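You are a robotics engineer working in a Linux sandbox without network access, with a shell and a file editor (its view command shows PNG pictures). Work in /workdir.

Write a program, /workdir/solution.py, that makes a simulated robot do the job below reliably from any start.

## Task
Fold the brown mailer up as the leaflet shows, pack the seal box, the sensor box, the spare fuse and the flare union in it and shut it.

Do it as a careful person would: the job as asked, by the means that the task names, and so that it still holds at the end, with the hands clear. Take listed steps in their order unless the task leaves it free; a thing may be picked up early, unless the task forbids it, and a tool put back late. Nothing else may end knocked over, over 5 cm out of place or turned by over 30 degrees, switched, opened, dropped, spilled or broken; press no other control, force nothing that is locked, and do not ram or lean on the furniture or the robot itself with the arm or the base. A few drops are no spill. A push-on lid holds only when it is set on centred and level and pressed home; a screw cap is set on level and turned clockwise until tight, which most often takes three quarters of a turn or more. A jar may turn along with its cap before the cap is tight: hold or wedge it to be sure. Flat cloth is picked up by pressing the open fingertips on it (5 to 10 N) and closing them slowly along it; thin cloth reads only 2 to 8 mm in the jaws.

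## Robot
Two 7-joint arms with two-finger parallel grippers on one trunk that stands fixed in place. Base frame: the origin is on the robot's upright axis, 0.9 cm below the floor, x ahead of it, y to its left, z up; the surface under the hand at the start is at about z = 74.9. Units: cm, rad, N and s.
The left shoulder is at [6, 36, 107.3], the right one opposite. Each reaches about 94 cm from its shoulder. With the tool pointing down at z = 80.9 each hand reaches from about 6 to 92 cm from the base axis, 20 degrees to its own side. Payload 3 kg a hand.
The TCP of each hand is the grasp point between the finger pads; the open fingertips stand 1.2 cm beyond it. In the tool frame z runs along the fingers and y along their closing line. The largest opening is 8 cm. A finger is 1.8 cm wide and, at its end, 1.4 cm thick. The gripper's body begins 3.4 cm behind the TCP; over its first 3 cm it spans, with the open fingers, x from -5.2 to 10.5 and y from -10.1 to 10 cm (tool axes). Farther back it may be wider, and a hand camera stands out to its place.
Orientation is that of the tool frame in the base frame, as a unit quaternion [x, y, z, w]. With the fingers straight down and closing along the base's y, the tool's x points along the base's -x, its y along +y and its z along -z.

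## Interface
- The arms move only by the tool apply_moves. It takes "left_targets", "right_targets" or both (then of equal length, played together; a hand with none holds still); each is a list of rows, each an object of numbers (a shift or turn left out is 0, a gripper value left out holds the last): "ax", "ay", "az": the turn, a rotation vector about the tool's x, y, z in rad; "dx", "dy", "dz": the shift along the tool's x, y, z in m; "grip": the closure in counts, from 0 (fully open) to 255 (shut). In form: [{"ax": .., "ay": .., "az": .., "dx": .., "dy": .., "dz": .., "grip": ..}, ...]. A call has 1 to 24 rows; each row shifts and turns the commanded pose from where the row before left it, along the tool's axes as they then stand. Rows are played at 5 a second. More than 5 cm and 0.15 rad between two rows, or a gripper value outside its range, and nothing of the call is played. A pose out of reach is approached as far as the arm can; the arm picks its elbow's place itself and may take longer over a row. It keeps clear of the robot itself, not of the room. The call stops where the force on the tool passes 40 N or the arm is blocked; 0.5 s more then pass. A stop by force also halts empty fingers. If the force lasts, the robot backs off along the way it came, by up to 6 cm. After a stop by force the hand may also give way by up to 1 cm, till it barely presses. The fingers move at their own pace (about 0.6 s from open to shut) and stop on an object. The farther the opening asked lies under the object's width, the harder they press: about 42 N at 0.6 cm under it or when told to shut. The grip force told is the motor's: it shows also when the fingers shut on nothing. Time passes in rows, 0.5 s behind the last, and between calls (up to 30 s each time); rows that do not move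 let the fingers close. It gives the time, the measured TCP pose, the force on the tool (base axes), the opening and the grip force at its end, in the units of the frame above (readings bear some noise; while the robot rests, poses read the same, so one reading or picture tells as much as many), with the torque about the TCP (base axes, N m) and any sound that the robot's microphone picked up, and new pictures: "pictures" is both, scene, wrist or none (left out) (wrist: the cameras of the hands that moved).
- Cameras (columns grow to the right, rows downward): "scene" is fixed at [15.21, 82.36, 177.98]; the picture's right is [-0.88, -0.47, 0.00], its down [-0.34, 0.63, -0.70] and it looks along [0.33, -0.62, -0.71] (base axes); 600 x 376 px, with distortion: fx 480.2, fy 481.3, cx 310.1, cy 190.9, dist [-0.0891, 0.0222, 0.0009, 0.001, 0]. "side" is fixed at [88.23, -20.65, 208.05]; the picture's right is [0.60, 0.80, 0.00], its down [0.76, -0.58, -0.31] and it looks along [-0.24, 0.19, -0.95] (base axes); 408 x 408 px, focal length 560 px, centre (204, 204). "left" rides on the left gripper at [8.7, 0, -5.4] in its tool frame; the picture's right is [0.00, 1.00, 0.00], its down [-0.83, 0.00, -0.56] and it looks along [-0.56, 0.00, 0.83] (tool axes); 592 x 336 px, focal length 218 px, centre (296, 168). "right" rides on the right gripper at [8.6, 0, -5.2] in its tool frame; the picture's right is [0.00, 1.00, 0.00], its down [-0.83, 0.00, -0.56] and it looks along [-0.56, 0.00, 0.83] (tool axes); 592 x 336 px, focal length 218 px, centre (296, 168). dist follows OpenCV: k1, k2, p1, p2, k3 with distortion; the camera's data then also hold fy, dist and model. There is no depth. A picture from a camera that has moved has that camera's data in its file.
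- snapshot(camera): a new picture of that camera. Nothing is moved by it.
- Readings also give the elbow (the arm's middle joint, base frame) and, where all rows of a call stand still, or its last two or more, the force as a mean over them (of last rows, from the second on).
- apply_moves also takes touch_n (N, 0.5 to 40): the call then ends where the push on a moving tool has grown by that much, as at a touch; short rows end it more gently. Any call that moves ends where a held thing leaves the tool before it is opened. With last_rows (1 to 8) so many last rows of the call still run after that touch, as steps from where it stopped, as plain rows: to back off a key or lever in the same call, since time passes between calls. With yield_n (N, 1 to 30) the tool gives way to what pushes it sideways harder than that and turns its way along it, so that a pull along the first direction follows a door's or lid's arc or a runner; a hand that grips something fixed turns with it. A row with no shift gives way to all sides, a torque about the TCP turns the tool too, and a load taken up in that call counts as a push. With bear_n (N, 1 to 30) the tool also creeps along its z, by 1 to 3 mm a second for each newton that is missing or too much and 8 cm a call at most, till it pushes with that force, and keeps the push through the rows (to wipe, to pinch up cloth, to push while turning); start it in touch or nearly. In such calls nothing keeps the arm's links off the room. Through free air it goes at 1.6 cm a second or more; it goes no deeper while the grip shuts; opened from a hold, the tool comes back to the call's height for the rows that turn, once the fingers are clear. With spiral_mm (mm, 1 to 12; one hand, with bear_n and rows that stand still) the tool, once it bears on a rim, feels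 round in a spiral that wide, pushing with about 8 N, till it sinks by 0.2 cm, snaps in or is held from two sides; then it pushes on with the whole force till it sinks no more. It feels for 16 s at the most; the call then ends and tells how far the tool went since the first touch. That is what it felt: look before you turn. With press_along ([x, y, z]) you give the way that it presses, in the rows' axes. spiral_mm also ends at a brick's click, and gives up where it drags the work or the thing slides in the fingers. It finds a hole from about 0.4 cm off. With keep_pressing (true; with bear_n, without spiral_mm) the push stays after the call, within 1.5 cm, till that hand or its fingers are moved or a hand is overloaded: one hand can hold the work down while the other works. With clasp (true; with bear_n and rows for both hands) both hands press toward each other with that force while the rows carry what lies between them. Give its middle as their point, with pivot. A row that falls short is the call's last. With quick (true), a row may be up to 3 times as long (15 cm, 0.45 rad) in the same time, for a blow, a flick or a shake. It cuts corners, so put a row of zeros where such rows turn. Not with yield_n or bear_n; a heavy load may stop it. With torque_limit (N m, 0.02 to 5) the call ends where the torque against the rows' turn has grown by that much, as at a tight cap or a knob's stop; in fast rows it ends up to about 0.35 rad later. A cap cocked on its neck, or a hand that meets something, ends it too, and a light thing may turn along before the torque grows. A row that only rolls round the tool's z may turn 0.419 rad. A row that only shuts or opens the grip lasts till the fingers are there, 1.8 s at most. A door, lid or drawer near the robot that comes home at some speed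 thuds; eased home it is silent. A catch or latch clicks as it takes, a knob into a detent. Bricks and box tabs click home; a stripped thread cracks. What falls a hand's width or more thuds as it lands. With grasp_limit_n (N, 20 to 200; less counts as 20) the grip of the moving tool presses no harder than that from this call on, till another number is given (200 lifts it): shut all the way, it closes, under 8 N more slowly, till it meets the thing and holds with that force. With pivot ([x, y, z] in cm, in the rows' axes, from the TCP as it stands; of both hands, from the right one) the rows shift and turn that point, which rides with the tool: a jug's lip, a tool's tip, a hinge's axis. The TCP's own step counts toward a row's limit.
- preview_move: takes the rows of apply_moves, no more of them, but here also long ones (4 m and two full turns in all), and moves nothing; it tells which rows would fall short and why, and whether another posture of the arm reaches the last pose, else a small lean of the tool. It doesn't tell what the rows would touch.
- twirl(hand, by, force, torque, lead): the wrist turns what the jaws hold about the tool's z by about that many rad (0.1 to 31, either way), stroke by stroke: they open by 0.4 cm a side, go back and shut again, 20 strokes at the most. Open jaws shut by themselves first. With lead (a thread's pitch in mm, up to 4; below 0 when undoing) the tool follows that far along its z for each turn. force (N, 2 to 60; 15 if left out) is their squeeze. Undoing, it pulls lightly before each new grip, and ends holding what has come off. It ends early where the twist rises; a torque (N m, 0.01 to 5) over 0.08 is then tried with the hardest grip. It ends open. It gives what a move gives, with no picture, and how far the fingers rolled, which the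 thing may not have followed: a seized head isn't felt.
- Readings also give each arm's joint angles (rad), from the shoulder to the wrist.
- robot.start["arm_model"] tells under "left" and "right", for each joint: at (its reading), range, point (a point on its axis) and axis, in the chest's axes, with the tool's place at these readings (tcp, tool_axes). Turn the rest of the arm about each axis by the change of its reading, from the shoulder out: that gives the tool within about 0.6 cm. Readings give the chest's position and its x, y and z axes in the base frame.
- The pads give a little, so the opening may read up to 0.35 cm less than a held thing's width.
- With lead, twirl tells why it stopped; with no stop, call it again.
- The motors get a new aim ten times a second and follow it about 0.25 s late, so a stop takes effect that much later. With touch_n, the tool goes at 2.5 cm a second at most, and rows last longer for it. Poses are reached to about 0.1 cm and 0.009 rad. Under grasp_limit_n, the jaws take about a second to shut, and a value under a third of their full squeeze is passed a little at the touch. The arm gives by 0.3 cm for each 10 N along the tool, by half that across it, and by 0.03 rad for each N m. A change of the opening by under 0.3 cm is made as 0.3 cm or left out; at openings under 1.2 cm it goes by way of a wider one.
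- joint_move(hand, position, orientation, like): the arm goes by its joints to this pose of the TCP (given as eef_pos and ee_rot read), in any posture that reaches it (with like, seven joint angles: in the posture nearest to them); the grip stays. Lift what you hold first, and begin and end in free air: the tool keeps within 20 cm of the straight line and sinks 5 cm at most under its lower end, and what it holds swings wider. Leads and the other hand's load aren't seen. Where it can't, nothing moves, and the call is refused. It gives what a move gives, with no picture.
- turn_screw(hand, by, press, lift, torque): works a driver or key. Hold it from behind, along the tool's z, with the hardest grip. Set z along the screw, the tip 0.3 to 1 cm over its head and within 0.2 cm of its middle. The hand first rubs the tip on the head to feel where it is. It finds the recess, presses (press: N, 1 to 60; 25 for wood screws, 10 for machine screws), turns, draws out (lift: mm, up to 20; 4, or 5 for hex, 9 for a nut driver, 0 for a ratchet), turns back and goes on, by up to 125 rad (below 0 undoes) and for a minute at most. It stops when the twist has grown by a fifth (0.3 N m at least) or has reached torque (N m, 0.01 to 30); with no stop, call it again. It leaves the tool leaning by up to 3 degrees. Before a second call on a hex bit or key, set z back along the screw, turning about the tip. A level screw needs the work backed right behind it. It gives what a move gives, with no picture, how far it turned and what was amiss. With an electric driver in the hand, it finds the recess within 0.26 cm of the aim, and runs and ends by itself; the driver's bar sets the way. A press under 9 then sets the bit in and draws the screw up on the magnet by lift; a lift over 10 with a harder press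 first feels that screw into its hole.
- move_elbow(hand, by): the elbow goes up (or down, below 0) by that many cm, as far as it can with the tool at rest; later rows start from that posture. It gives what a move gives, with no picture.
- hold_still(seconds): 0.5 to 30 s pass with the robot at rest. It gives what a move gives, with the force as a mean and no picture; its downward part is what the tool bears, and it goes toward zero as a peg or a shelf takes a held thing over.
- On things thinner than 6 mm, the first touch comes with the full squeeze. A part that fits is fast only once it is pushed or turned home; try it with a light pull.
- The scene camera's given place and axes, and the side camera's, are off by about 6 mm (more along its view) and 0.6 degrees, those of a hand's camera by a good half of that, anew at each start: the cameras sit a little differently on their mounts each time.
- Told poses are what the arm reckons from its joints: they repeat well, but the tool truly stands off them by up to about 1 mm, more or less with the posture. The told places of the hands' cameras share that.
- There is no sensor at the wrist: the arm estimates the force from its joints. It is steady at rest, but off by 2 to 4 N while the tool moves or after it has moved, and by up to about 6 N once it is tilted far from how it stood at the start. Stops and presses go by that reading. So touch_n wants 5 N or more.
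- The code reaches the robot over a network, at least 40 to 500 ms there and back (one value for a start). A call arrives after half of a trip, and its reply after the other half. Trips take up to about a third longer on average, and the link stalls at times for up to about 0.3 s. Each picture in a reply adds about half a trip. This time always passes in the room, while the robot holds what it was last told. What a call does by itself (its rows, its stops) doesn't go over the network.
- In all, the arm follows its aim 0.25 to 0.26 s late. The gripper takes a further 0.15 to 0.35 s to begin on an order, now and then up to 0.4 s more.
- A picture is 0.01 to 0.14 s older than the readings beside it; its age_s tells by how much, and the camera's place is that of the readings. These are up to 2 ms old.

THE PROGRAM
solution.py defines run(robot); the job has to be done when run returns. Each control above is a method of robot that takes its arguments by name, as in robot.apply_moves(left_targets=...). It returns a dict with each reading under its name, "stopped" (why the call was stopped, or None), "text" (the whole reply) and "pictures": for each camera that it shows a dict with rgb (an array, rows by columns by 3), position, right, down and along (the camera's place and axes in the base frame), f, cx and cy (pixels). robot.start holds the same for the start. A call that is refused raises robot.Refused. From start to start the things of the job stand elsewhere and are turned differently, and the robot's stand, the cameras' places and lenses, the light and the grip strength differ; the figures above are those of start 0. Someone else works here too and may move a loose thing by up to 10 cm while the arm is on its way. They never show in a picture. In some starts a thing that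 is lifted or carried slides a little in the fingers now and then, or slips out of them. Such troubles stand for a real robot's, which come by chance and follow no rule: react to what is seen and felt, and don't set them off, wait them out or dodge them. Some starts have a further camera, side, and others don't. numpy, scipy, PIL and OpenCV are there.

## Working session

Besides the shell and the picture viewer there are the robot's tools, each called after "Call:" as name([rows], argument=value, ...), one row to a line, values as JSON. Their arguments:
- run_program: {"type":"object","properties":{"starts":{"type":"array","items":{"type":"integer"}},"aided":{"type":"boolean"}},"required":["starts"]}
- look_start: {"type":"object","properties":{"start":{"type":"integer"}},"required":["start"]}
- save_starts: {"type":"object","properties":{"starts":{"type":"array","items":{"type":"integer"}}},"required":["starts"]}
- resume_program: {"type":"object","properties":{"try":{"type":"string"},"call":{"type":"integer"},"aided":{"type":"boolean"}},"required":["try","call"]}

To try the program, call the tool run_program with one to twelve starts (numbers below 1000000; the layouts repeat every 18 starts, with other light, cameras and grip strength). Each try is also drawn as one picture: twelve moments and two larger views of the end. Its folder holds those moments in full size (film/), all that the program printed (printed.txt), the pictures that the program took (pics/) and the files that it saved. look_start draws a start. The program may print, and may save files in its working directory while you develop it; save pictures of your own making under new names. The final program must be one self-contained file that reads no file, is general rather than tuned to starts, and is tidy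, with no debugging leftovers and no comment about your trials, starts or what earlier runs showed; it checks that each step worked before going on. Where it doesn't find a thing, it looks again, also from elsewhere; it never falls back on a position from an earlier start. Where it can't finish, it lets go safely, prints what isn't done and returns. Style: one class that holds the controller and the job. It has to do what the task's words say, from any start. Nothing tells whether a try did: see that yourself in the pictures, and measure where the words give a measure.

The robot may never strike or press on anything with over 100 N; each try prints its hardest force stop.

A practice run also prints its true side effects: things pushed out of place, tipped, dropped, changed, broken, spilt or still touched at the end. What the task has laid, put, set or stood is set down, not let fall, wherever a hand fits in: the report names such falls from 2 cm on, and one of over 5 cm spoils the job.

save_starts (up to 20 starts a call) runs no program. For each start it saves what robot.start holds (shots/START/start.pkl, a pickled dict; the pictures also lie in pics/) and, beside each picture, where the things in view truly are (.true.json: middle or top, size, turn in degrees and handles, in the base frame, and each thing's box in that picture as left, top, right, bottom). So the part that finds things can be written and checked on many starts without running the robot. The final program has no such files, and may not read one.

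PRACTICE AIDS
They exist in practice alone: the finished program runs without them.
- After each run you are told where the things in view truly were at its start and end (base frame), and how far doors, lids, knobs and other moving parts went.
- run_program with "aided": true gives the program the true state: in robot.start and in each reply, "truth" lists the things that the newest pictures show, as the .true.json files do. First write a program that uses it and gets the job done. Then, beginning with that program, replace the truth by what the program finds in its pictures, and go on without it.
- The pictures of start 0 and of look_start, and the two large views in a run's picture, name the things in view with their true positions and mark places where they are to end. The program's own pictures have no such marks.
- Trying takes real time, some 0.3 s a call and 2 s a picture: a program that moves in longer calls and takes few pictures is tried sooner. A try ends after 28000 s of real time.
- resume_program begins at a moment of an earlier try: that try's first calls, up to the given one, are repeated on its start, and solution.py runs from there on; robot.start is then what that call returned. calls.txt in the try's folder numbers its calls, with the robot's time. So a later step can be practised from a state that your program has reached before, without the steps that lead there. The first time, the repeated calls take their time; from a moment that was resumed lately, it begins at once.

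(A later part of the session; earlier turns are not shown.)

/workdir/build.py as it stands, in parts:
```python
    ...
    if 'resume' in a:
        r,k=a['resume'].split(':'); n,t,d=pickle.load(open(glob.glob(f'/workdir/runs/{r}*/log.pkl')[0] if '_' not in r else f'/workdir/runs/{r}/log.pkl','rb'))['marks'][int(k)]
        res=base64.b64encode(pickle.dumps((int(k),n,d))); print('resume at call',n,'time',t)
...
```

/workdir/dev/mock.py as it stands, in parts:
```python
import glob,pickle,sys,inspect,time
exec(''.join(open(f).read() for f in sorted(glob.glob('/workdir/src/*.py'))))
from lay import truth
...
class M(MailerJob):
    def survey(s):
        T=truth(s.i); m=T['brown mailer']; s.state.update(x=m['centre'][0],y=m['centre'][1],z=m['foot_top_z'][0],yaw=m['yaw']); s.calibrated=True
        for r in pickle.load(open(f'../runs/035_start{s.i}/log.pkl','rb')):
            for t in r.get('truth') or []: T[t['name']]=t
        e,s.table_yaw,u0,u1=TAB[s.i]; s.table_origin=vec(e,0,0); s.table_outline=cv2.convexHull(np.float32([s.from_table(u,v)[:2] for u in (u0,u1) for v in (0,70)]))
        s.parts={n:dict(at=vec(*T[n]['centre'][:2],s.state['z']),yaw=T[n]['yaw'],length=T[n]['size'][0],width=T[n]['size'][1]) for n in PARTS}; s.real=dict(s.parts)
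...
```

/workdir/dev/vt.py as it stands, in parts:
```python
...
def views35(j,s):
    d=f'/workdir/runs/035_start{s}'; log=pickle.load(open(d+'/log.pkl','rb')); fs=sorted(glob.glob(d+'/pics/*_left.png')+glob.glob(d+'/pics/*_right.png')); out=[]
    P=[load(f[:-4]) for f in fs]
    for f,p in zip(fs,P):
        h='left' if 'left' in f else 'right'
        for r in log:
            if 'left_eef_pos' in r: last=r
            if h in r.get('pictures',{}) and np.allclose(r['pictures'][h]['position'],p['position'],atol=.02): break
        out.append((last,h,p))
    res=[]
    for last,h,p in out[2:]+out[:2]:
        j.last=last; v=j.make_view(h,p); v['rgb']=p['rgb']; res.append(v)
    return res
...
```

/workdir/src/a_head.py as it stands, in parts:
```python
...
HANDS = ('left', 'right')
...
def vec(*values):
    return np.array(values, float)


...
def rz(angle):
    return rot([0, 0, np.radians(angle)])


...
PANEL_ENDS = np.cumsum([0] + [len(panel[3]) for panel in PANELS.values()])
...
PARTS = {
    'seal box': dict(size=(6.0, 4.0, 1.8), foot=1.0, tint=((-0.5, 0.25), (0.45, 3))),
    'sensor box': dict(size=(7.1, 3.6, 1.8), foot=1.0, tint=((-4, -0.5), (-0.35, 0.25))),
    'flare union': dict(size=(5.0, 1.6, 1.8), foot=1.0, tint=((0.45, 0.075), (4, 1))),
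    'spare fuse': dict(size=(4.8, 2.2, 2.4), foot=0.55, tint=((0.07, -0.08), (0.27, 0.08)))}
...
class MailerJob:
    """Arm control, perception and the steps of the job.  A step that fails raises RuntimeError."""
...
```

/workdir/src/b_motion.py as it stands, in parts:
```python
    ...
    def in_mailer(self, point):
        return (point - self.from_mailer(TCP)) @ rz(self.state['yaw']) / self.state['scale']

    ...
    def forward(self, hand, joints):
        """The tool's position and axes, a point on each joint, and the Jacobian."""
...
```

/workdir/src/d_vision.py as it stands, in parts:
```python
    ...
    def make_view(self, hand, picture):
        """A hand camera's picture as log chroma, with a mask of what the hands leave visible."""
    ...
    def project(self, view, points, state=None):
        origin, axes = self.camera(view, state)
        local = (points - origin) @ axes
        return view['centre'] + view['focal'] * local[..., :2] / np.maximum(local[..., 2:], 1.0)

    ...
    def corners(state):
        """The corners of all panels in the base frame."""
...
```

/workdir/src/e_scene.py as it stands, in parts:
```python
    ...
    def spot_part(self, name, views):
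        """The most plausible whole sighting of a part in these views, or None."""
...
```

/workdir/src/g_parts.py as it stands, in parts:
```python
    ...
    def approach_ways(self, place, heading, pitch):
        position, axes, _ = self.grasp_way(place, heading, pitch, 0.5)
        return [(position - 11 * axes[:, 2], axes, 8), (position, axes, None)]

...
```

Call:
run_program(starts=[3,0], aided=true)

```text
start 3: the program ran to its end; ended at 908 s after 453 calls; force stops 2, the hardest at 40 N; side effects: none; picture: runs/036_start3/film.png
truly, at the start (base frame, cm): brown mailer middle [54.8, 4.7, 74.9], turned -79.0 degrees; seal box middle [71.0, 32.1, 75.7], turned 94.0 degrees; brown mailer inside top [55.2, 4.8, 75.1], turned -79.0 degrees; sensor box middle [61.3, 31.8, 75.7], turned 139.0 degrees; spare fuse middle [48.9, -26.6, 76.0], turned 58.0 degrees; flare union middle [68.4, -32.4, 75.7], turned 119.0 degrees; brown mailer left wall top middle [51.8, 20.5, 74.9], turned to 0.0 degrees (shut 90.0, open 0.0); brown mailer right inner wall middle [58.3, -14.2, 74.9], turned to 0.0 degrees (shut 90.0, open 0.0); brown mailer left inner wall middle [51.2, 23.7, 74.9], turned to 0.0 degrees (shut 90.0, open 0.0); brown mailer left outer wall middle [52.4, 17.3, 74.9], turned to -0.0 degrees (shut 90.0, open 0.0); brown mailer right wall top middle [57.7, -11.1, 74.9], turned to 0.0 degrees (shut 90.0, open 0.0); brown mailer left front ear middle [44.2, 15.0, 74.9], turned to -0.0 degrees (shut 90.0, open 0.0); brown mailer right outer wall middle [57.1, -7.8, 74.9], turned to -0.0 degrees (shut 90.0, open 0.0); brown mailer right front ear middle [48.7, -8.6, 74.9], turned to -0.0 degrees (shut 90.0, open 0.0); brown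 mailer left back ear middle [60.9, 18.1, 74.9], turned to 0.0 degrees (shut 90.0, open 0.0); brown mailer right back ear middle [65.3, -5.5, 74.9], turned to 0.0 degrees (shut 90.0, open 0.0)
truly, at the end (base frame, cm): brown mailer middle [54.8, 0.2, 74.9], turned -91.0 degrees; seal box middle [55.4, 5.3, 76.0], turned 179.0 degrees; brown mailer inside top [55.2, 0.2, 75.1], turned -91.0 degrees; sensor box middle [55.2, -2.3, 76.0], turned 179.0 degrees; spare fuse middle [55.1, 1.8, 76.3], turned 0.0 degrees; flare union middle [55.1, -5.8, 76.0], turned 180.0 degrees; brown mailer right lid wing middle [60.5, -8.3, 86.8], turned to 95.0 degrees (shut 90.0, open 0.0); brown mailer left lid wing middle [60.7, 8.6, 86.8], turned to 96.2 degrees (shut 90.0, open 0.0); brown mailer left wall top middle [54.9, 9.8, 80.8], turned to 88.5 degrees (shut 90.0, open 0.0); brown mailer right wall top middle [54.6, -9.3, 80.8], turned to 88.1 degrees (shut 90.0, open 0.0); brown mailer tuck flap middle [65.7, 0.1, 93.3], turned to -1.2 degrees (shut 90.0, open 0.0); brown mailer left outer wall middle [54.9, 10.1, 77.9], turned to 89.5 degrees (shut 90.0, open 0.0); brown mailer right outer wall middle [54.6, -9.6, 77.9], turned to 89.5 degrees (shut 90.0, open 0.0); brown mailer left inner wall middle [54.9, 9.4, 77.9], turned to 90.8 degrees (shut 90.0, open 0.0); brown mailer left front ear middle [51.7, 9.8, 77.7], turned to 89.5 degrees (shut 90.0, open 0.0); brown mailer right inner wall middle [54.6, -8.9, 78.0], turned to 91.2 degrees (shut 90.0, open 0.0)
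truly, parts that move: brown mailer left wall top turns from 90 (shut) to 0 (open) degrees: 0 at the start, -0.2 to 99 on the way, 88.5 at the end; brown mailer right inner wall turns from 90 (shut) to 0 (open) degrees: 0 at the start, 0 to 109.2 on the way, 91.2 at the end; brown mailer left inner wall turns from 90 (shut) to 0 (open) degrees: 0 at the start, 0 to 109.2 on the way, 90.8 at the end; brown mailer left outer wall turns from 90 (shut) to 0 (open) degrees: -0 at the start, -0 to 90.4 on the way, 89.5 at the end; brown mailer right wall top turns from 90 (shut) to 0 (open) degrees: 0 at the start, 0 to 99.2 on the way, 88.1 at the end; brown mailer left front ear turns from 90 (shut) to 0 (open) degrees: -0 at the start, -63.2 to 149.8 on the way, 89.5 at the end; brown mailer right outer wall turns from 90 (shut) to 0 (open) degrees: -0 at the start, -0 to 90.4 on the way, 89.5 at the end; brown mailer right front ear turns from 90 (shut) to 0 (open) degrees: -0 at the start, -66.4 to 150.7 on the way, 89.5 at the end
While trying to bring the blank to the edge: stopped in row 6 (left hand): the force on the tool passed its limit at 40 N (the readings are from after the stop); the commanded pose is now the measured one
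While trying to bring the blank to the edge: stopped in row 4 (left hand): the force on the tool passed its limit at 40 N (the readings are from after the stop); the commanded pose is now the measured one
While trying to fold the tuck crease: right hand out of reach, approached as far as the arm can: row 19 (row 19: the arm is stretched; short by 0.5 cm and 0.017 rad)
While backing off the right hand: right hand out of reach, approached as far as the arm can: row 1 (row 1: the arm is stretched; short by 1.5 cm and 0.0 rad)
While backing off the right hand: right hand out of reach, approached as far as the arm can: row 1 (row 1: the arm is stretched; short by 1.2 cm and 0.0 rad)
While trying to fold the tuck crease: right hand out of reach, approached as far as the arm can: row 19 (row 19: the arm is stretched; short by 0.5 cm and 0.017 rad)
While backing off the right hand: right hand out of reach, approached as far as the arm can: row 1 (row 1: the arm is stretched; short by 1.5 cm and 0.0 rad)
While backing off the right hand: right hand out of reach, approached as far as the arm can: row 1 (row 1: the arm is stretched; short by 1.3 cm and 0.0 rad)
While trying to fold the tuck crease: right hand out of reach, approached as far as the arm can: row 19 (row 19: the arm is stretched; short by 0.4 cm and 0.0 rad)
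While backing off the right hand: right hand out of reach, approached as far as the arm can: row 1 (row 1: the arm is stretched; short by 1.5 cm and 0.0 rad)
While backing off the right hand: right hand out of reach, approached as far as the arm can: row 1 (row 1: the arm is stretched; short by 1.2 cm and 0.0 rad)
Stopped: could not fold the tuck crease. Not done: shutting it.

start 0: the program ran to its end; ended at 243 s after 190 calls; force stops 0; side effects: none; picture: runs/036_start0/film.png
truly, at the start (base frame, cm): brown mailer middle [43.8, -5.4, 75.0], turned -80.0 degrees; seal box middle [59.6, 18.1, 75.8], turned 28.0 degrees; brown mailer inside top [44.2, -5.3, 75.2], turned -80.0 degrees; sensor box middle [56.8, 30.5, 75.8], turned -178.0 degrees; spare fuse middle [64.4, -35.0, 76.1], turned -64.0 degrees; flare union middle [60.7, -22.6, 75.8], turned 119.0 degrees; brown mailer right back ear middle [54.2, -15.8, 75.0], turned to 0.0 degrees (shut 90.0, open 0.0); brown mailer right inner wall middle [47.1, -24.4, 75.0], turned to 0.0 degrees (shut 90.0, open 0.0); brown mailer right wall top middle [46.5, -21.3, 75.0], turned to 0.0 degrees (shut 90.0, open 0.0); brown mailer right outer wall middle [46.0, -18.0, 75.0], turned to -0.0 degrees (shut 90.0, open 0.0); brown mailer right lid wing middle [62.5, -13.2, 75.0], turned to 0.0 degrees (shut 90.0, open 0.0); brown mailer left back ear middle [50.1, 7.8, 75.0], turned to 0.0 degrees (shut 90.0, open 0.0); brown mailer back wall middle [52.3, -4.0, 75.0], turned to -0.0 degrees (shut 90.0, open 0.0); brown mailer left lid wing middle [58.9, 8.2, 75.0], turned to 0.0 degrees (shut 90.0, open 0.0); brown mailer right front ear middle [37.5, -18.6, 75.0], turned to -0.0 degrees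 (shut 90.0, open 0.0); brown mailer left inner wall middle [40.6, 13.6, 75.0], turned to 0.0 degrees (shut 90.0, open 0.0)
truly, at the end (base frame, cm): brown mailer middle [34.9, -7.5, 75.0], turned -126.0 degrees; seal box middle [54.5, 42.4, 75.8], turned 0.0 degrees; brown mailer inside top [35.2, -7.8, 75.2], turned -126.0 degrees; sensor box middle [49.1, 33.0, 75.8], turned 180.0 degrees; spare fuse middle [59.7, -46.9, 76.1], turned 0.0 degrees; flare union middle [50.1, -41.7, 75.8], turned 180.0 degrees; brown mailer front wall middle [27.9, -2.5, 75.0], turned to 0.0 degrees (shut 90.0, open 0.0); brown mailer left front ear middle [35.1, 7.1, 75.0], turned to 0.0 degrees (shut 90.0, open 0.0); brown mailer right front ear middle [21.0, -12.2, 75.0], turned to 0.0 degrees (shut 90.0, open 0.0); brown mailer left outer wall middle [42.4, 2.8, 75.0], turned to 0.0 degrees (shut 90.0, open 0.0); brown mailer left wall top middle [44.3, 5.5, 75.0], turned to -0.1 degrees (shut 90.0, open 0.0); brown mailer right outer wall middle [27.3, -17.9, 75.0], turned to 0.0 degrees (shut 90.0, open 0.0); brown mailer left inner wall middle [46.2, 8.1, 75.0], turned to 0.1 degrees (shut 90.0, open 0.0); brown mailer right lid wing middle [42.3, -26.4, 75.0], turned to 0.1 degrees (shut 90.0, open 0.0); brown mailer back wall middle [41.8, -12.6, 75.0], turned to -0.0 degrees (shut 90.0, open 0.0); brown mailer right wall top middle [25.4, -20.5, 75.0], turned to 0.1 degrees (shut 90.0, open 0.0)
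truly, parts that move: brown mailer right back ear turns from 90 (shut) to 0 (open) degrees: 0 at the start, 0 to 0 on the way, 0 at the end; brown mailer right inner wall turns from 90 (shut) to 0 (open) degrees: 0 at the start, 0 to 0.1 on the way, 0.1 at the end; brown mailer right wall top turns from 90 (shut) to 0 (open) degrees: 0 at the start, 0 to 0.1 on the way, 0.1 at the end; brown mailer right outer wall turns from 90 (shut) to 0 (open) degrees: -0 at the start, -0 to -0 on the way, 0 at the end; brown mailer right lid wing turns from 90 (shut) to 0 (open) degrees: 0 at the start, 0 to 0.1 on the way, 0.1 at the end; brown mailer left back ear turns from 90 (shut) to 0 (open) degrees: 0 at the start, 0 to 0 on the way, 0 at the end; brown mailer back wall turns from 90 (shut) to 0 (open) degrees: -0 at the start, -0 to -0 on the way, -0 at the end; brown mailer left lid wing turns from 90 (shut) to 0 (open) degrees: 0 at the start, 0 to 0 on the way, 0 at the end
t where it was
While trying to clear the table: the flare union is not where it was
While trying to clear the table: the flare union is not where it was
While trying to fold the back crease: left hand out of reach, approached as far as the arm can: row 16 (row 16: the arm would meet the robot's body; short by 1.5 cm and 0.0 rad)
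While backing off the left hand: left hand out of reach, approached as far as the arm can: row 3 (row 3: the arm would meet the robot's body; short by 1.0 cm and 0.0 rad)
While trying to fold the back crease: left hand out of reach, approached as far as the arm can: row 1 (row 1: the arm would meet the robot's body; short by 3.6 cm and 0.122 rad)
While backing off the left hand: left hand out of reach, approached as far as the arm can: row 1 (row 1: the arm would meet the robot's body; short by 1.7 cm and 0.0 rad)
While backing off the left hand: left hand out of reach, approached as far as the arm can: row 1 (row 1: the arm would meet the robot's body; short by 1.9 cm and 0.0 rad)
While trying to fold the back crease: left hand out of reach, approached as far as the arm can: row 1 (row 1: the arm would meet the robot's body; short by 3.6 cm and 0.122 rad)
While backing off the left hand: left hand out of reach, approached as far as the arm can: row 1 (row 1: the arm would meet the robot's body; short by 1.7 cm and 0.0 rad)
While backing off the left hand: left hand out of reach, approached as far as the arm can: row 1 (row 1: the arm would meet the robot's body; short by 1.9 cm and 0.0 rad)
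While trying to fold the back crease: left hand out of reach, approached as far as the arm can: row 1 (row 1: the arm would meet the robot's body; short by 3.6 cm and 0.122 rad)
While backing off the left hand: left hand out of reach, approached as far as the arm can: row 1 (row 1: the arm would meet the robot's body; short by 1.7 cm and 0.0 rad)
While backing off the left hand: left hand out of reach, approached as far as the arm can: row 1 (row 1: the arm would meet the robot's body; short by 1.9 cm and 0.0 rad)
While backing off the left hand: left hand out of reach, approached as far as the arm can: row 1 (row 1: the arm would meet the robot's body; short by 1.7 cm and 0.0 rad)
While backing off the left hand: left hand out of reach, approached as far as the arm can: row 1 (row 1: the arm would meet the robot's body; short by 1.9 cm and 0.0 rad)
Stopped: could not fold the back crease. Not done: folding the mailer, packing it, shutting it.
```

```bash
cd /workdir && cut -c1-230 runs/036_start3/log.txt
```

```text
0 t0 == step 1 find the mailer
13 t15   feel_table Fmax 21 18
13 t15 survey scale 1.0025 edge 42.7 -97.9 (54.8,4.7,-79.4) err 0.00 0.04 0.05 -0.4 tilt 0
16 t18 fit 0.94 (54.8,4.8,-79.3) err -0.01 0.06 0.05 -0.3 tilt 0
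16 t18 == step 2 clear the table
18 t18 fit 0.94 (54.8,4.8,-79.3) err -0.00 0.06 0.05 -0.3 tilt 0
25 t33   pick sensor box left 139 8 Fmax 4 1 3.75 0.51
30 t40   park sensor box Fmax 4 1
33 t43 fit 0.94 (54.8,4.8,-79.3) err -0.01 0.08 0.05 -0.3 tilt 0
40 t58   pick spare fuse right 238 8 Fmax 4 2 8.0 2.06
45 t65   park spare fuse Fmax 4 3
48 t68 fit 0.97 (54.8,4.8,-79.3) err -0.04 0.08 0.05 -0.3 tilt 0
48 t68 == step 3 bring the blank to the edge
50 t68 fit 0.96 (54.8,4.8,-79.3) err -0.04 0.08 0.05 -0.3 tilt 0
56 t82   drag_toward_edge Fmax 13 9 stopped in row 6 (left hand): the force on the tool passed its limit at 40 N (the readings are from after the 
56 t82 !! RuntimeError: stopped in row 6 (left hand): the force on the tool passed its limit at 40 N (the readings are from after the stop); the commanded pose is now the measured one ['drag_toward_edge:959']
58 t82 at failure (54.8,4.8,-79.3) err -0.94 1.88 0.05 4.7 tilt 0
67 t97 fit 0.96 (55.7,2.9,-84.5) err 0.03 0.03 0.05 0.5 tilt 0
73 t108   drag_toward_edge Fmax 13 9 stopped in row 4 (left hand): the force on the tool passed its limit at 40 N (the readings are from after the 
73 t108 !! RuntimeError: stopped in row 4 (left hand): the force on the tool passed its limit at 40 N (the readings are from after the stop); the commanded pose is now the measured one ['drag_toward_edge:959']
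75 t108 at failure (55.7,2.9,-84.5) err -0.37 0.93 0.05 3.5 tilt 0
84 t122 fit 0.98 (56.2,2.0,-87.8) err 0.02 -0.06 0.05 0.2 tilt 0
91 t140   drag_toward_edge Fmax 13 8
94 t144 fit 0.97 (58.5,1.9,-126.3) err 0.05 -0.01 0.05 -0.3 tilt 0
101 t158   drag_toward_edge Fmax 10 9
104 t161 fit 0.89 (47.7,0.5,-127.0) err -0.08 -0.01 0.05 -0.0 tilt 0
104 t161 == step 4 fold the back crease
107 t164 fit 0.91 (47.6,0.5,-127.1) err -0.19 0.04 0.05 -0.1 tilt 0
119 t200   crease_back Fmax 3 16
122 t203 fit 0.91 (47.7,0.6,-127.3) err -0.67 0.59 -2.95 -0.3 tilt 31 B=31 bw=32
122 t203 == step 5 fold the front crease
124 t203 fit 0.92 (47.7,0.6,-127.3) err -0.66 0.59 -2.95 -0.3 tilt 31 B=31 bw=31
138 t252   raise_front Fmax 23 24
141 t254 fit 0.92 (47.9,0.6,-127.3) err -0.00 0.08 0.05 -0.3 tilt 0 fw=94/94 bw=29 lfe=-35/-35 rfe=-38
141 t254 == step 6 fold the back crease
143 t254 fit 0.90 (47.9,0.6,-127.4) err -0.02 0.08 0.05 -0.4 tilt 0 fw=94/94 bw=26 l=4/-0 lfe=-35/-35 rfe=-38
158 t311   raise_back Fmax 26 25
161 t315 fit 0.92 (47.8,0.5,-127.7) err -0.13 -0.06 0.05 -0.7 tilt 0 fw=93/93 bw=92 l=3/2 lfe=-34/-35 lbe=-25 rfe=-38 rbe=-30/-28
161 t315 == step 7 fold the right back ear crease
163 t315 fit 0.93 (47.8,0.5,-127.7) err -0.14 -0.06 0.05 -0.7 tilt 0 fw=93/93 bw=92 l=3/2 lfe=-34/-35 lbe=-25 rfe=-38 rbe=-30/-28
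171 t335 fit 1.00 (54.9,-0.1,-90.0) err -0.06 0.01 0.05 0.0 tilt 0 fw=91/90 bw=90/91 l=3/1 lfe=-34/-35 lbe=-25/-28 rfe=-37/-37 rbe=-28
171 t335   hold_front left 7 -90 Fmax 10 1
178 t369   fold_back_ear right Fmax 11 3
180 t372 fit 1.00 (54.9,-0.1,-89.9) err -0.05 -0.02 0.05 0.1 tilt 0 fw=90/90 bw=83/85 l=3/1 lfe=-34/-35 lbe=-25/-28 rfe=-37/-37 rbe=90
180 t372 == step 8 fold the right front ear crease
181 t372 fit 1.00 (54.9,-0.1,-89.9) err -0.06 -0.02 0.05 0.1 tilt 0 fw=90/90 bw=83/85 l=3/1 lfe=-34/-35 lbe=-25/-28 rfe=-37/-37 rbe=90
181 t372   hold_front left 7 -90 Fmax 0 0
186 t399   fold_front_ear right Fmax 9 2
188 t401 fit 1.00 (54.9,-0.1,-89.9) err -0.09 0.03 0.05 0.1 tilt 0 fw=89/90 bw=83/85 l=3/1 lfe=-34/-35 lbe=-25/-28 rfe=91/89 rbe=90
188 t401 == step 9 lock the right side
189 t401 fit 1.00 (54.9,-0.1,-89.9) err -0.09 0.03 0.05 0.1 tilt 0 fw=89/90 bw=83/85 l=3/1 lfe=-34/-35 lbe=-25/-28 rfe=91/89 rbe=90
189 t401   hold_front left 7 -90 Fmax 0 0
193 t411   right_back_wall right Fmax 11 3
213 t460   lock_side right Fmax 8 31 heard: click, click
213 t460   roll_side right Fmax 11 31
215 t461 fit 1.00 (54.9,-0.1,-90.3) err 0.03 0.03 0.05 -0.3 tilt 0 fw=90/90 bw=90/91 l=3/1 lfe=-34/-35 lbe=-25/-28
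215 t461 == step 10 fold the left back ear crease
216 t461 fit 0.99 (54.9,-0.1,-90.4) err 0.03 0.02 0.05 -0.4 tilt 0 fw=89/90 bw=90/91 l=3/1 lfe=-34/-35 lbe=-25/-28
225 t479 fit 0.99 (54.9,-0.3,-90.6) err -0.01 -0.06 0.05 -0.6 tilt 0 fw=90/90 bw=90/91 l=3/1 lfe=-34/-35 lbe=-25
225 t479   hold_front right 7 -90 Fmax 4 7
232 t512   fold_back_ear left Fmax 4 7
234 t514 fit 1.00 (54.9,-0.2,-90.6) err -0.00 0.05 0.05 -0.6 tilt 0 fw=90/90 bw=90/91 l=3/1 lfe=-34/-35 lbe=90
234 t514 == step 11 fold the left front ear crease
235 t514 fit 1.00 (54.9,-0.2,-90.6) err -0.01 0.04 0.05 -0.6 tilt 0 fw=90/90 bw=90/91 l=3/1 lfe=-34/-35 lbe=90
235 t514   hold_front right 7 -90 Fmax 0 0
240 t540   fold_front_ear left Fmax 3 7
242 t542 fit 1.00 (54.9,-0.1,-90.5) err 0.02 -0.03 0.05 -0.5 tilt 0 fw=90/90 bw=90/91 l=3/1 lfe=90/89 lbe=90
242 t542 == step 12 lock the left side
243 t542 fit 1.00 (54.9,-0.1,-90.5) err 0.02 -0.03 0.05 -0.5 tilt 0 fw=89/90 bw=90/91 l=3/1 lfe=90/89 lbe=90
243 t542   hold_front right 7 -90 Fmax 0 0
264 t591   lock_side left Fmax 34 8 heard: click, click
264 t591   roll_side left Fmax 34 8
266 t593 fit 1.00 (54.9,-0.1,-89.9) err -0.00 -0.03 0.05 0.1 tilt 0 fw=90/90 bw=90/91 l=3/1
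266 t593 == step 13 open the lid wide
267 t593 fit 1.00 (54.9,-0.1,-90.0) err -0.00 -0.04 0.05 -0.0 tilt 0 fw=90/90 bw=90/91
267 t593   hold_front right 7 -90 Fmax 0 0
271 t608   open_lid Fmax 4 7
273 t610 fit 0.99 (54.9,-0.1,-90.0) err -0.02 -0.00 0.05 0.0 tilt 0 fw=89/90 bw=90/89 l=-24/-23
275 t614 == step 14 pack the flare union
278 t618 fit 0.97 (54.9,-0.1,-90.2) err 0.00 0.03 0.05 -0.2 tilt 0 fw=90 bw=89 l=-24
285 t630   pick flare union right 114 8 Fmax 3 1 0.49 2.15
293 t643   look_into_box right Fmax 3 1 ('flar', [4.7, 7.1], [5.8, 0.4, 1.2], -180.0, 0)
293 t643   pack flare union Fmax 3 2
296 t645 fit 1.00 (54.9,0.1,-90.3) err 0.03 0.02 0.05 -0.3 tilt 0 fw=90 bw=89 l=-23
296 t645 == step 15 pack the seal box
298 t645 fit 1.00 (54.9,0.1,-90.3) err 0.03 0.01 0.05 -0.3 tilt 0 fw=90 bw=89 l=-23
305 t659   pick seal box left 95 8 Fmax 3 2 3.76 8.0
313 t671   look_into_box left Fmax 3 1 ('seal', [-7.1, -3.2], [-5.1, 0.5, 1.2], 180.0, 0) ('flar', [4.8, 7.2], [6.0, 0.4, 1.2], -180.0, 0)
313 t671   pack seal box Fmax 3 2
316 t674 fit 1.00 (54.9,0.1,-90.3) err 0.02 0.01 0.05 -0.3 tilt 0 fw=90 bw=90 l=-24
316 t674 == step 16 pack the sensor box
318 t674 fit 0.99 (54.9,0.1,-90.3) err 0.03 0.01 0.05 -0.3 tilt 0 fw=90 bw=90 l=-24
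325 t688   pick sensor box left 180 8 Fmax 2 1 3.74 8.0
333 t701   look_into_box left Fmax 3 1 ('seal', [-7.4, -3.5], [-5.2, 0.5, 1.2], 179.0, 0) ('sens', [0.5, 4.3], [2.4, 0.4, 1.2], 179.0, 0) ('flar', [4.6, 7.1], [5.9, 0.4, 1.2], -180.0, 0)
333 t701   pack sensor box Fmax 3 2
336 t703 fit 1.00 (54.9,0.3,-90.5) err 0.03 0.04 0.05 -0.5 tilt 0 fw=90 bw=90 l=-24
336 t703 == step 17 pack the spare fuse
338 t703 fit 1.00 (54.9,0.3,-90.4) err 0.02 0.04 0.05 -0.4 tilt 0 fw=90 bw=90 l=-24
345 t716   pick spare fuse right 180 8 Fmax 3 2 8.0 2.06
353 t728   look_into_box right Fmax 3 2 ('seal', [-7.1, -3.2], [-4.9, 0.5, 1.2], 179.0, 0) ('sens', [0.7, 4.6], [2.6, 0.4, 1.2], 179.0, 0) ('flar', [4.9, 7.4], [6.1, 0.4, 1.2], -180.0, 0) ('spar', [-2.8, -0.3], [-1.5, 0.3, 1.5], 0
353 t728   pack spare fuse Fmax 3 2
356 t731 fit 0.99 (54.9,0.3,-90.5) err 0.01 0.01 0.05 -0.5 tilt 0 fw=90 bw=90 l=-24
356 t731 == step 18 fold the left wing crease
358 t731 fit 0.97 (54.9,0.3,-90.5) err 0.01 0.02 0.05 -0.5 tilt 0 fw=90 bw=89 l=-23
364 t744 fit 1.00 (54.8,0.3,-90.6) err -0.02 -0.03 0.05 -0.6 tilt 0 fw=90/90 bw=89/89 l=-23
364 t744   hold_front right 1 -90 Fmax 3 6
371 t766   fold_wing left Fmax 4 7
373 t770 fit 1.00 (54.8,0.3,-90.6) err -0.02 -0.02 0.05 -0.6 tilt 0 fw=90/90 bw=89/90 l=-23 llw=95
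373 t770 == step 19 fold the right wing crease
374 t770 fit 0.97 (54.8,0.3,-90.6) err -0.02 -0.00 0.05 -0.6 tilt 0 fw=90/90 bw=90/90 l=-23 llw=95
383 t792 fit 1.00 (54.7,0.3,-90.0) err -0.02 0.04 0.05 -0.0 tilt 0 fw=90/90 bw=89/90 l=-23 llw=97
383 t792   hold_front left 1 -90 Fmax 11 1
390 t813   fold_wing right Fmax 11 3
392 t816 fit 0.99 (54.7,0.3,-90.2) err -0.04 0.03 0.05 0.8 tilt 0 fw=89/90 bw=89/90 l=-23 llw=97 rlw=96
394 t821 == step 20 fold the tuck crease
397 t824 fit 1.00 (54.7,0.3,-90.7) err 0.05 0.02 0.05 0.3 tilt 0 fw=90 bw=90 l=-23 tf=-3/-1 llw=97/96 rlw=96/95
402 t835 fit 0.99 (54.7,0.3,-90.7) err 0.02 -0.00 0.05 0.3 tilt 0 fw=90/90 bw=89/90 l=-22/-23 tf=-3/-1 llw=97/96 rlw=96
404 t842   fold_tuck Fmax 14 1 right hand out of reach, approached as far as the arm can: row 19 (row 19: the arm is stretched; short by 0.5 
404 t842 !! RuntimeError: right hand out of reach, approached as far as the arm can: row 19 (row 19: the arm is stretched; short by 0.5 cm and 0.017 rad) ['fold_tuck:1263']
406 t842 at failure (54.7,0.3,-90.7) err 0.02 -0.00 0.05 0.3 tilt 0 fw=90/90 bw=89/90 l=-22/-23 tf=-3/-1 llw=97/96 rlw=96
415 t853 fit 1.00 (54.7,0.3,-90.8) err 0.02 -0.00 0.05 0.2 tilt 0 fw=90 bw=90 l=-22 tf=-4/-1 llw=96/96 rlw=95/95
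420 t863 fit 0.99 (54.7,0.3,-91.0) err -0.01 0.01 0.05 0.0 tilt 0 fw=90/90 bw=89/90 l=-21/-23 tf=-4/-1 llw=96/96 rlw=95
422 t869   fold_tuck Fmax 14 1 right hand out of reach, approached as far as the arm can: row 19 (row 19: the arm is stretched; short by 0.5 
422 t869 !! RuntimeError: right hand out of reach, approached as far as the arm can: row 19 (row 19: the arm is stretched; short by 0.5 cm and 0.017 rad) ['fold_tuck:1263']
424 t869 at failure (54.7,0.3,-91.0) err -0.01 0.01 0.05 0.0 tilt 0 fw=90/90 bw=89/90 l=-21/-23 tf=-4/-1 llw=96/96 rlw=95
433 t880 fit 1.00 (54.7,0.3,-90.8) err 0.04 -0.00 0.05 0.2 tilt 0 fw=90 bw=90 l=-23 tf=-3/-1 llw=97/96 rlw=96/95
438 t888 fit 1.00 (54.7,0.3,-90.9) err 0.00 0.00 0.05 0.1 tilt 0 fw=90/90 bw=89/90 l=-21/-23 tf=-3/-1 llw=97/96 rlw=96
440 t895   fold_tuck Fmax 15 1 right hand out of reach, approached as far as the arm can: row 19 (row 19: the arm is stretched; short by 0.4 
440 t895 !! RuntimeError: right hand out of reach, approached as far as the arm can: row 19 (row 19: the arm is stretched; short by 0.4 cm and 0.0 rad) ['fold_tuck:1263']
442 t895 at failure (54.7,0.3,-90.9) err -0.10 0.10 0.05 0.1 tilt 0 fw=90/90 bw=89/90 l=-21/-23 tf=-3/-1 llw=97/96 rlw=96
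451 t907 fit 0.99 (54.8,0.3,-91.0) err -0.02 0.07 0.05 -0.0 tilt 0 fw=90 bw=90 l=-23 tf=-3/-1 llw=97/96 rlw=96/95
451 t907 !! RuntimeError: could not fold the tuck crease ['run:1369', 'shut_box:1362', 'bend:1337']
453 t907 at failure (54.8,0.3,-91.0) err -0.02 0.07 0.05 -0.0 tilt 0 fw=90 bw=90 l=-23 tf=-3/-1 llw=97/96 rlw=96/95
453 t907 real 1303 cpu 14
```

```bash
cd /workdir && cut -c1-200 runs/036_start0/log.txt | grep -v "fit 0.9" | head -50
```

```text
0 t0 == step 1 find the mailer
13 t16   feel_table Fmax 17 18
13 t16 survey scale 1.0009 edge 30.9 -97.1 (43.8,-5.4,-80.3) err -0.02 -0.04 0.04 -0.3 tilt 0
16 t20 == step 2 clear the table
25 t35   pick seal box left 206 8 Fmax 2 1 3.94 0.51
30 t43   park seal box Fmax 2 2
40 t58   pick sensor box left 181 8 Fmax 2 2 3.26 0.51
45 t64   park sensor box Fmax 2 3
52 t74   pick flare union right 116 8 Fmax 2 2 7.97 8.01
52 t74   park flare union Fmax 2 2
52 t74 !! RuntimeError: the flare union is not where it was ['clear_a_part:837', 'park:821', 'pick:795']
54 t74 at failure (43.7,-5.4,-80.2) err -0.07 -0.03 0.04 -0.2 tilt 0
64 t86   pick flare union right 117 8 Fmax 2 2 7.97 8.01
64 t86   park flare union Fmax 2 2
64 t86 !! RuntimeError: the flare union is not where it was ['clear_a_part:837', 'park:821', 'pick:795']
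66 t86 at failure (43.7,-5.4,-80.2) err -0.08 -0.01 0.04 -0.2 tilt 0
76 t99   pick flare union right 116 8 Fmax 2 2 7.97 8.01
76 t99   park flare union Fmax 2 2
76 t99 !! RuntimeError: the flare union is not where it was ['clear_a_part:837', 'park:821', 'pick:795']
78 t99 at failure (43.7,-5.4,-80.2) err -0.08 -0.04 0.04 -0.2 tilt 0
88 t111   pick flare union right 117 8 Fmax 2 1 7.97 8.01
88 t111   park flare union Fmax 2 1
88 t111 !! RuntimeError: the flare union is not where it was ['clear_a_part:837', 'park:821', 'pick:795']
90 t111 at failure (43.7,-5.5,-80.2) err -0.07 -0.05 0.04 -0.2 tilt 0
103 t130   pick flare union right 117 8 Fmax 2 3 7.97 2.12
108 t137   park flare union Fmax 2 4
118 t151   pick spare fuse right 109 8 Fmax 1 2 7.97 2.07
123 t158   park spare fuse Fmax 2 2
126 t161 == step 3 bring the blank to the edge
135 t180   drag_toward_edge Fmax 11 12
145 t196   drag_toward_edge Fmax 10 13
148 t199 fit 0.85 (34.8,-7.6,-126.0) err -0.10 0.04 0.04 -0.0 tilt 0
148 t199 == step 4 fold the back crease
150 t199 fit 0.87 (34.8,-7.6,-126.0) err -0.11 0.04 0.04 -0.0 tilt 0
156 t214   crease_back Fmax 2 19 left hand out of reach, approached as far as the arm can: row 16 (row 16: the arm would meet the robot's body;
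156 t214 !! RuntimeError: left hand out of reach, approached as far as the arm can: row 16 (row 16: the arm would meet the robot's body; short by 1.5 cm and 0.0 rad) ['crease_back:1037', 'reach_under:
158 t214 at failure (34.8,-7.6,-126.0) err -0.11 -0.06 0.04 -0.0 tilt 0
165 t225 !! RuntimeError: left hand out of reach, approached as far as the arm can: row 1 (row 1: the arm would meet the robot's body; short by 3.6 cm and 0.122 rad) ['inspect:620', 'withdraw:313']
167 t225 at failure (34.8,-7.6,-126.0) err -0.11 -0.06 0.04 -0.0 tilt 0
174 t232 !! RuntimeError: left hand out of reach, approached as far as the arm can: row 1 (row 1: the arm would meet the robot's body; short by 3.6 cm and 0.122 rad) ['inspect:620', 'withdraw:313']
176 t232 at failure (34.8,-7.6,-126.0) err -0.11 -0.06 0.04 -0.0 tilt 0
180 t237 !! RuntimeError: left hand out of reach, approached as far as the arm can: row 1 (row 1: the arm would meet the robot's body; short by 3.6 cm and 0.122 rad) ['inspect:620', 'withdraw:313']
182 t237 at failure (34.8,-7.6,-126.0) err -0.11 -0.06 0.04 -0.0 tilt 0
185 t240 !! RuntimeError: could not fold the back crease ['run:1369', 'fold_box:1343', 'bend:1337']
187 t240 at failure (34.8,-7.6,-126.0) err -0.11 -0.06 0.04 -0.0 tilt 0
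190 t243 real 193 cpu 6
```

View /workdir/runs/036_start3/film.png

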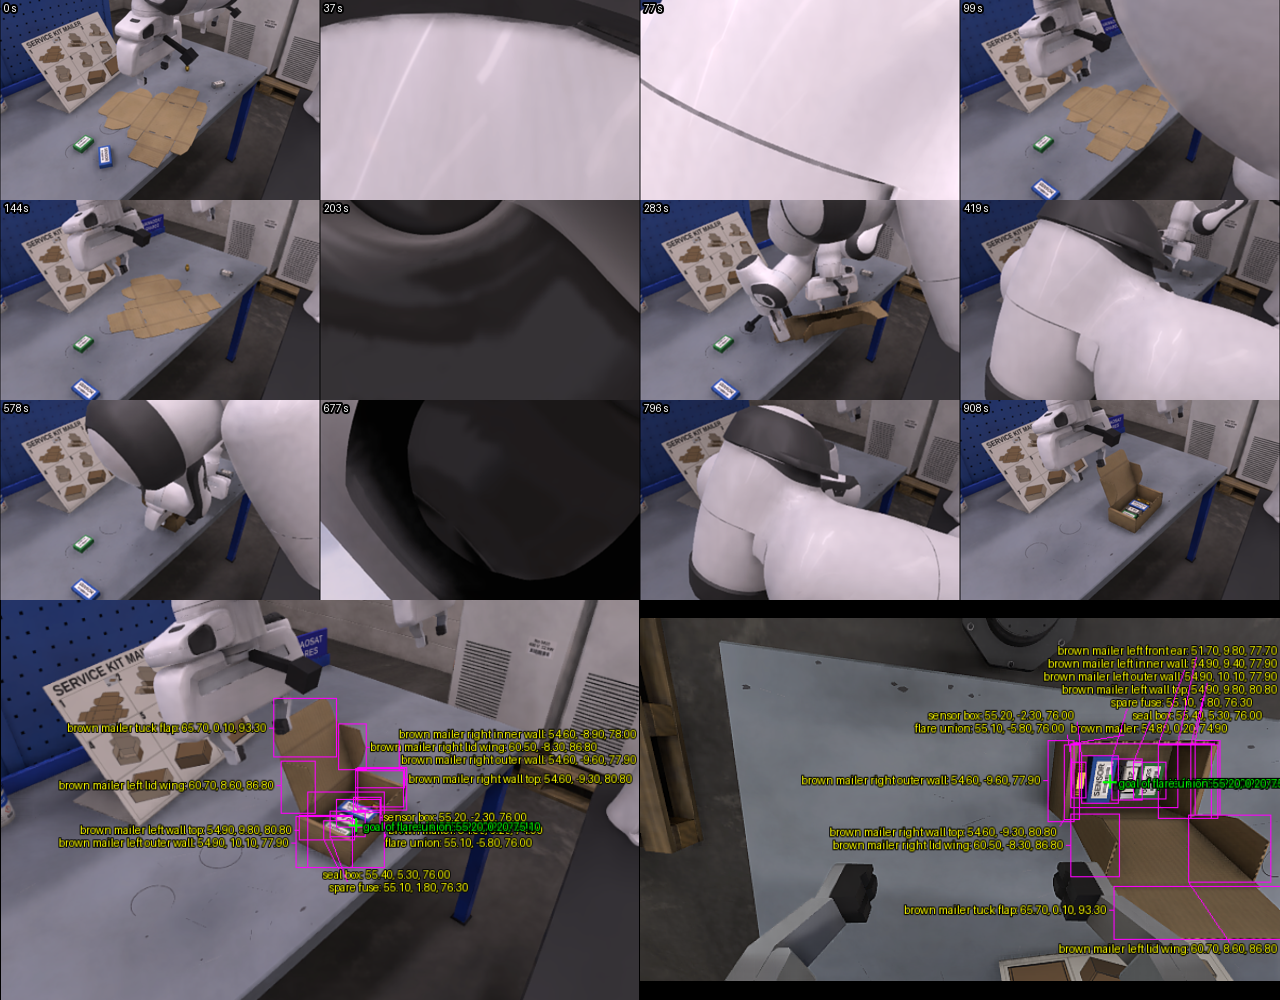

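```bash
cd /workdir/dev && cat > rl.py <<'E'
"""replay helpers for a run folder"""
import glob,pickle,sys,json,copy
exec(''.join(open(f).read() for f in sorted(glob.glob('/workdir/src/*.py'))))
np.set_printoptions(precision=2,suppress=True,linewidth=220)
class R0:
    start=pickle.load(open('/workdir/shots/0/start.pkl','rb'))
def load(r):
    d=f'/workdir/runs/{r}'; return d,pickle.load(open(d+'/log.pkl','rb'))
def job(lk):
    j=MailerJob(R0); j.__dict__.update({k:copy.deepcopy(v) for k,v in lk.items() if k in j.__dict__ and k!='reading'}); j.reading=lk['reading']; return j
def pic(d,lk):
    fs=sorted(glob.glob(f"{d}/pics/*_{lk['hand']}.json")); i=[l['n'] for l in lk['all'] if l['hand']==lk['hand']].index(lk['n'])
    c=[f for f in fs if np.allclose(json.load(open(f))['position'],lk['pos'],atol=.011)]
    f=min(c,key=lambda f:abs(fs.index(f)-i-.6)); p=json.load(open(f)); p['rgb']=cv2.imread(f[:-4]+'png')[...,::-1]; p['file']=f[:-4]+'png'; return p
def look(r,n):
    d,L=load(r); lk=min(L['looks'],key=lambda l:abs(l['n']-n)); lk['all']=L['looks']; j=job(lk); p=pic(d,lk); v=j.make_view(lk['hand'],p); v['rgb']=p['rgb']; v['file']=p['file']; v['truth']=lk['truth']; return j,v
def calls(r,a,b,hands=HANDS):
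    d,L=load(r)
    for n,name,rep,notes,aim,stack in L['calls']:
        if a<=n<=b and 'left_eef_pos' in rep:
            j=job(max((l for l in L['looks'] if l['n']<=n),key=lambda l:l['n'],default=L['looks'][0]))
            print(n,name[:5],stack[-1:],*[f"| {j.in_mailer(vec(*rep[h+'_eef_pos']))} d{((vec(*rep[h+'_eef_pos'])-aim[h][0])@rz(j.state['yaw']))} F{(vec(*rep[h+'_wrist_force'])@rz(j.state['yaw'])).round()} g{rep[h+'_finger_gap']}" for h in hands],*[x[:60] for x in notes])
def overlay(j,v):
    im=np.ascontiguousarray(v['rgb'][...,::-1]); px=j.project(v,j.corners(j.state))
    for q in np.split(px,PANEL_ENDS[1:-1]): cv2.polylines(im,[cv2.convexHull(q.round().astype(np.int32))],True,(0,255,0),1)
    return im
E
python - <<'E'
from rl import *
calls('036_start3',51,56); calls('036_start3',70,73); calls('036_start3',87,101)
d,L=load('036_start0'); rep=L['calls'][155][2]; j=job(L['looks'][-1]); q=vec(*rep['left_joint angles']); t,R,P,_=j.forward('left',q); print(q,P,t,t-20.7*R[:,2],t+R@(8.7,0,-5.4))
for n in (52,100):
    j,v=look('036_start0',n); print(v['file'],j.spot_part('flare union',[v]),v['truth']['flare union'])
E
```

```text
51 joint ['drag_toward_edge'] | [-23.11   3.36  30.88] d[ 0.02  0.   -0.05] F[-0.  1.  3.] g8.0 | [25.93 -5.89 30.84] d[ 0.07  0.04 -0.09] F[-0.  0.  0.] g8.0
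52 joint ['drag_toward_edge'] | [-23.13   3.36  30.89] d[ 0.    0.01 -0.04] F[-2. -1.  2.] g8.0 | [25.85 -5.91 30.94] d[-0.    0.02  0.01] F[ 0. -0. -1.] g8.0
53 apply ['drag_toward_edge'] | [-18.94  -0.04   7.17] d[ 0.01 -0.05 -0.02] F[-3. -0.  3.] g0.45 | [11.82  8.29  7.18] d[ 0.05 -0.   -0.01] F[-1. -0. -2.] g0.4
54 apply ['drag_toward_edge'] | [-18.96  -0.03   1.87] d[-0.01 -0.04 -0.03] F[-2.  1.  2.] g0.45 | [11.78  8.34  1.87] d[ 0.01  0.06 -0.03] F[-1. -1. -0.] g0.4
55 apply ['drag_toward_edge'] | [-18.96  -0.05   1.5 ] d[-0.01 -0.06  0.42] F[-3. -2. 12.] g0.45 | [11.79  8.29  1.45] d[0.02 0.   0.37] F[ 1. -3.  8.] g0.4
56 apply ['drag_toward_edge'] | [-16.73   2.48   1.52] d[ -9.39 -16.38   0.44] F[-4.  0.  6.] g0.45 | [14.44  7.78  1.48] d[-3.46  8.34  0.4 ] F[ 1. -0.  0.] g0.4 stopped in row 6 (left hand): the force on the tool passed i
70 apply ['drag_toward_edge'] | [-16.91   2.31   7.23] d[-0.04 -0.05  0.04] F[-3. -0.  2.] g0.49 | [14.45  7.75  7.17] d[-0.02 -0.04 -0.02] F[-1. -0. -0.] g0.4
71 apply ['drag_toward_edge'] | [-16.88   2.34   1.82] d[-0.01 -0.01 -0.08] F[-2. -1.  2.] g0.49 | [14.43  7.81  1.87] d[-0.04  0.02 -0.03] F[-2. -0. -0.] g0.4
72 apply ['drag_toward_edge'] | [-16.9    2.37   1.52] d[-0.02  0.01  0.44] F[-4. -2. 12.] g0.49 | [14.48  7.83  1.49] d[0.   0.04 0.41] F[-0. -3.  8.] g0.4
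73 apply ['drag_toward_edge'] | [-15.85   3.63   1.53] d[ -8.23 -15.08   0.45] F[-1. -2.  2.] g0.49 | [15.66  7.44  1.48] d[-2.09  7.97  0.4 ] F[-0. -0. -0.] g0.4 stopped in row 4 (left hand): the force on the tool passed i
87 apply ['drag_toward_edge'] | [-17.99   1.53   7.21] d[0.   0.05 0.02] F[-1. -0.  2.] g0.4 | [13.13  8.    7.14] d[-0.02 -0.01 -0.05] F[-1. -0. -1.] g0.48
88 apply ['drag_toward_edge'] | [-18.05   1.55   1.94] d[-0.05  0.08  0.04] F[-2. -1.  1.] g0.4 | [13.11  8.01  1.85] d[-0.04  0.   -0.05] F[-1.  1.  0.] g0.48
89 apply ['drag_toward_edge'] | [-17.99   1.49   1.52] d[-0.    0.01  0.44] F[-3. -2. 10.] g0.4 | [13.17  8.03  1.46] d[0.03 0.02 0.38] F[ 1. -2.  8.] g0.48
90 apply ['drag_toward_edge'] | [-11.44  17.09   1.51] d[-0.05  0.1   0.43] F[-4. -4. 11.] g0.34 | [15.67  0.45  1.47] d[-0.05  0.1   0.39] F[-0.  3.  7.] g0.42
91 apply ['drag_toward_edge'] | [-11.48  17.03   7.21] d[-0.08  0.04  0.02] F[-2.  0.  2.] g0.4 | [15.62  0.23  7.15] d[-0.1  -0.11 -0.04] F[-1. -0.  0.] g0.48
92 apply [] | [-23.3    1.75  30.91] d[-0.05  0.03 -0.02] F[-1.  0.  2.] g0.4 | [26.33 -3.01 30.94] d[-0.07  0.03  0.01] F[-0.  1. -1.] g0.48
95 joint ['drag_toward_edge'] | [-24.24  -0.01  30.89] d[-0.02  0.04 -0.04] F[-2. -0.  3.] g0.4 | [25.56 -1.96 30.92] d[-0.06  0.03 -0.01] F[-0.  1. -1.] g0.48
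96 joint ['drag_toward_edge'] | [-24.17  -0.02  30.88] d[ 0.05  0.03 -0.05] F[-3. -1.  3.] g0.4 | [25.65 -1.95 30.91] d[ 0.03  0.04 -0.02] F[-1.  1. -1.] g0.48
97 apply ['drag_toward_edge'] | [-14.62  14.17   7.2 ] d[-0.03  0.05  0.01] F[-2.  0.  2.] g0.4 | [19.19  9.63  7.19] d[0.04 0.03 0.  ] F[ 0. -0. -1.] g0.48
98 apply ['drag_toward_edge'] | [-14.58  14.12   1.99] d[ 0.01 -0.01  0.09] F[-2. -1.  4.] g0.4 | [19.18  9.58  1.89] d[ 0.03 -0.02 -0.01] F[-1. -0.  0.] g0.48
99 apply ['drag_toward_edge'] | [-14.57  14.16   1.52] d[0.02 0.03 0.44] F[-3. -3.  9.] g0.42 | [19.19  9.62  1.48] d[0.04 0.02 0.4 ] F[ 1. -3.  8.] g0.49
100 apply ['drag_toward_edge'] | [-13.39   2.96   1.51] d[0.04 0.23 0.43] F[-4.  3.  9.] g0.36 | [20.15 -2.72  1.48] d[-0.    0.15  0.4 ] F[-2.  4.  7.] g0.42
101 apply ['drag_toward_edge'] | [-13.42   2.69   7.19] d[ 0.   -0.04  0.  ] F[-1. -1.  2.] g0.4 | [20.13 -2.9   7.23] d[-0.02 -0.03  0.04] F[-1.  0. -1.] g0.48
[-0.43  1.03  1.09  2.73 -2.41  1.01  1.98] [[  6.03  35.99 107.3 ]
 [  6.03  35.99 107.3 ]
 [ 30.62  47.39 123.54]
 [ 35.48  41.61 120.24]
 [ 24.15  14.02  94.69]
 [ 24.15  14.02  94.69]
 [ 21.31   6.15  83.64]] [25.37  3.22 74.98] [16.95  9.27 92.9 ] [17.09  9.24 75.3 ]
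/workdir/runs/036_start0/pics/062_right.png None {'name': 'flare union', 'centre': [60.7, -22.6, 75.8], 'size': [5.7, 2.2, 1.9], 'yaw': 119.0, 'tilt': 0, 'foot_top_z': [74.9, 76.8]}
/workdir/runs/036_start0/pics/118_right.png {'at': array([ 60.57, -22.52,  74.89]), 'yaw': np.float64(121.19039727202032), 'length': np.float64(4.530803198144395), 'width': np.float64(1.2750439678244636), 'doubt': np.float64(1.145215087723732)} {'name': 'flare union', 'centre': [60.7, -22.6, 75.8], 'size': [5.7, 2.2, 1.9], 'yaw': 119.0, 'tilt': 0, 'foot_top_z': [74.9, 76.8]}
```

```bash
cd /workdir/dev && python - <<'E'
from rl import *
ims=[]
for n in (52,100):
    j,v=look('036_start0',n); m=cv2.inRange(v['chroma'],*PARTS['flare union']['tint']); c=j.project(v,vec(*v['truth']['flare union']['centre'])).astype(int)
    sl=np.s_[c[1]-50:c[1]+50,c[0]-50:c[0]+50]
    ims+=[v['rgb'][...,::-1][sl],cv2.cvtColor(m,8)[sl]//2+cv2.cvtColor((~v['clear']).astype(np.uint8)*100,8)[sl]]
cv2.imwrite('../v/a.png',cv2.resize(np.hstack(ims),None,fx=3,fy=3,interpolation=0))
E
```

```text
(no output)
```

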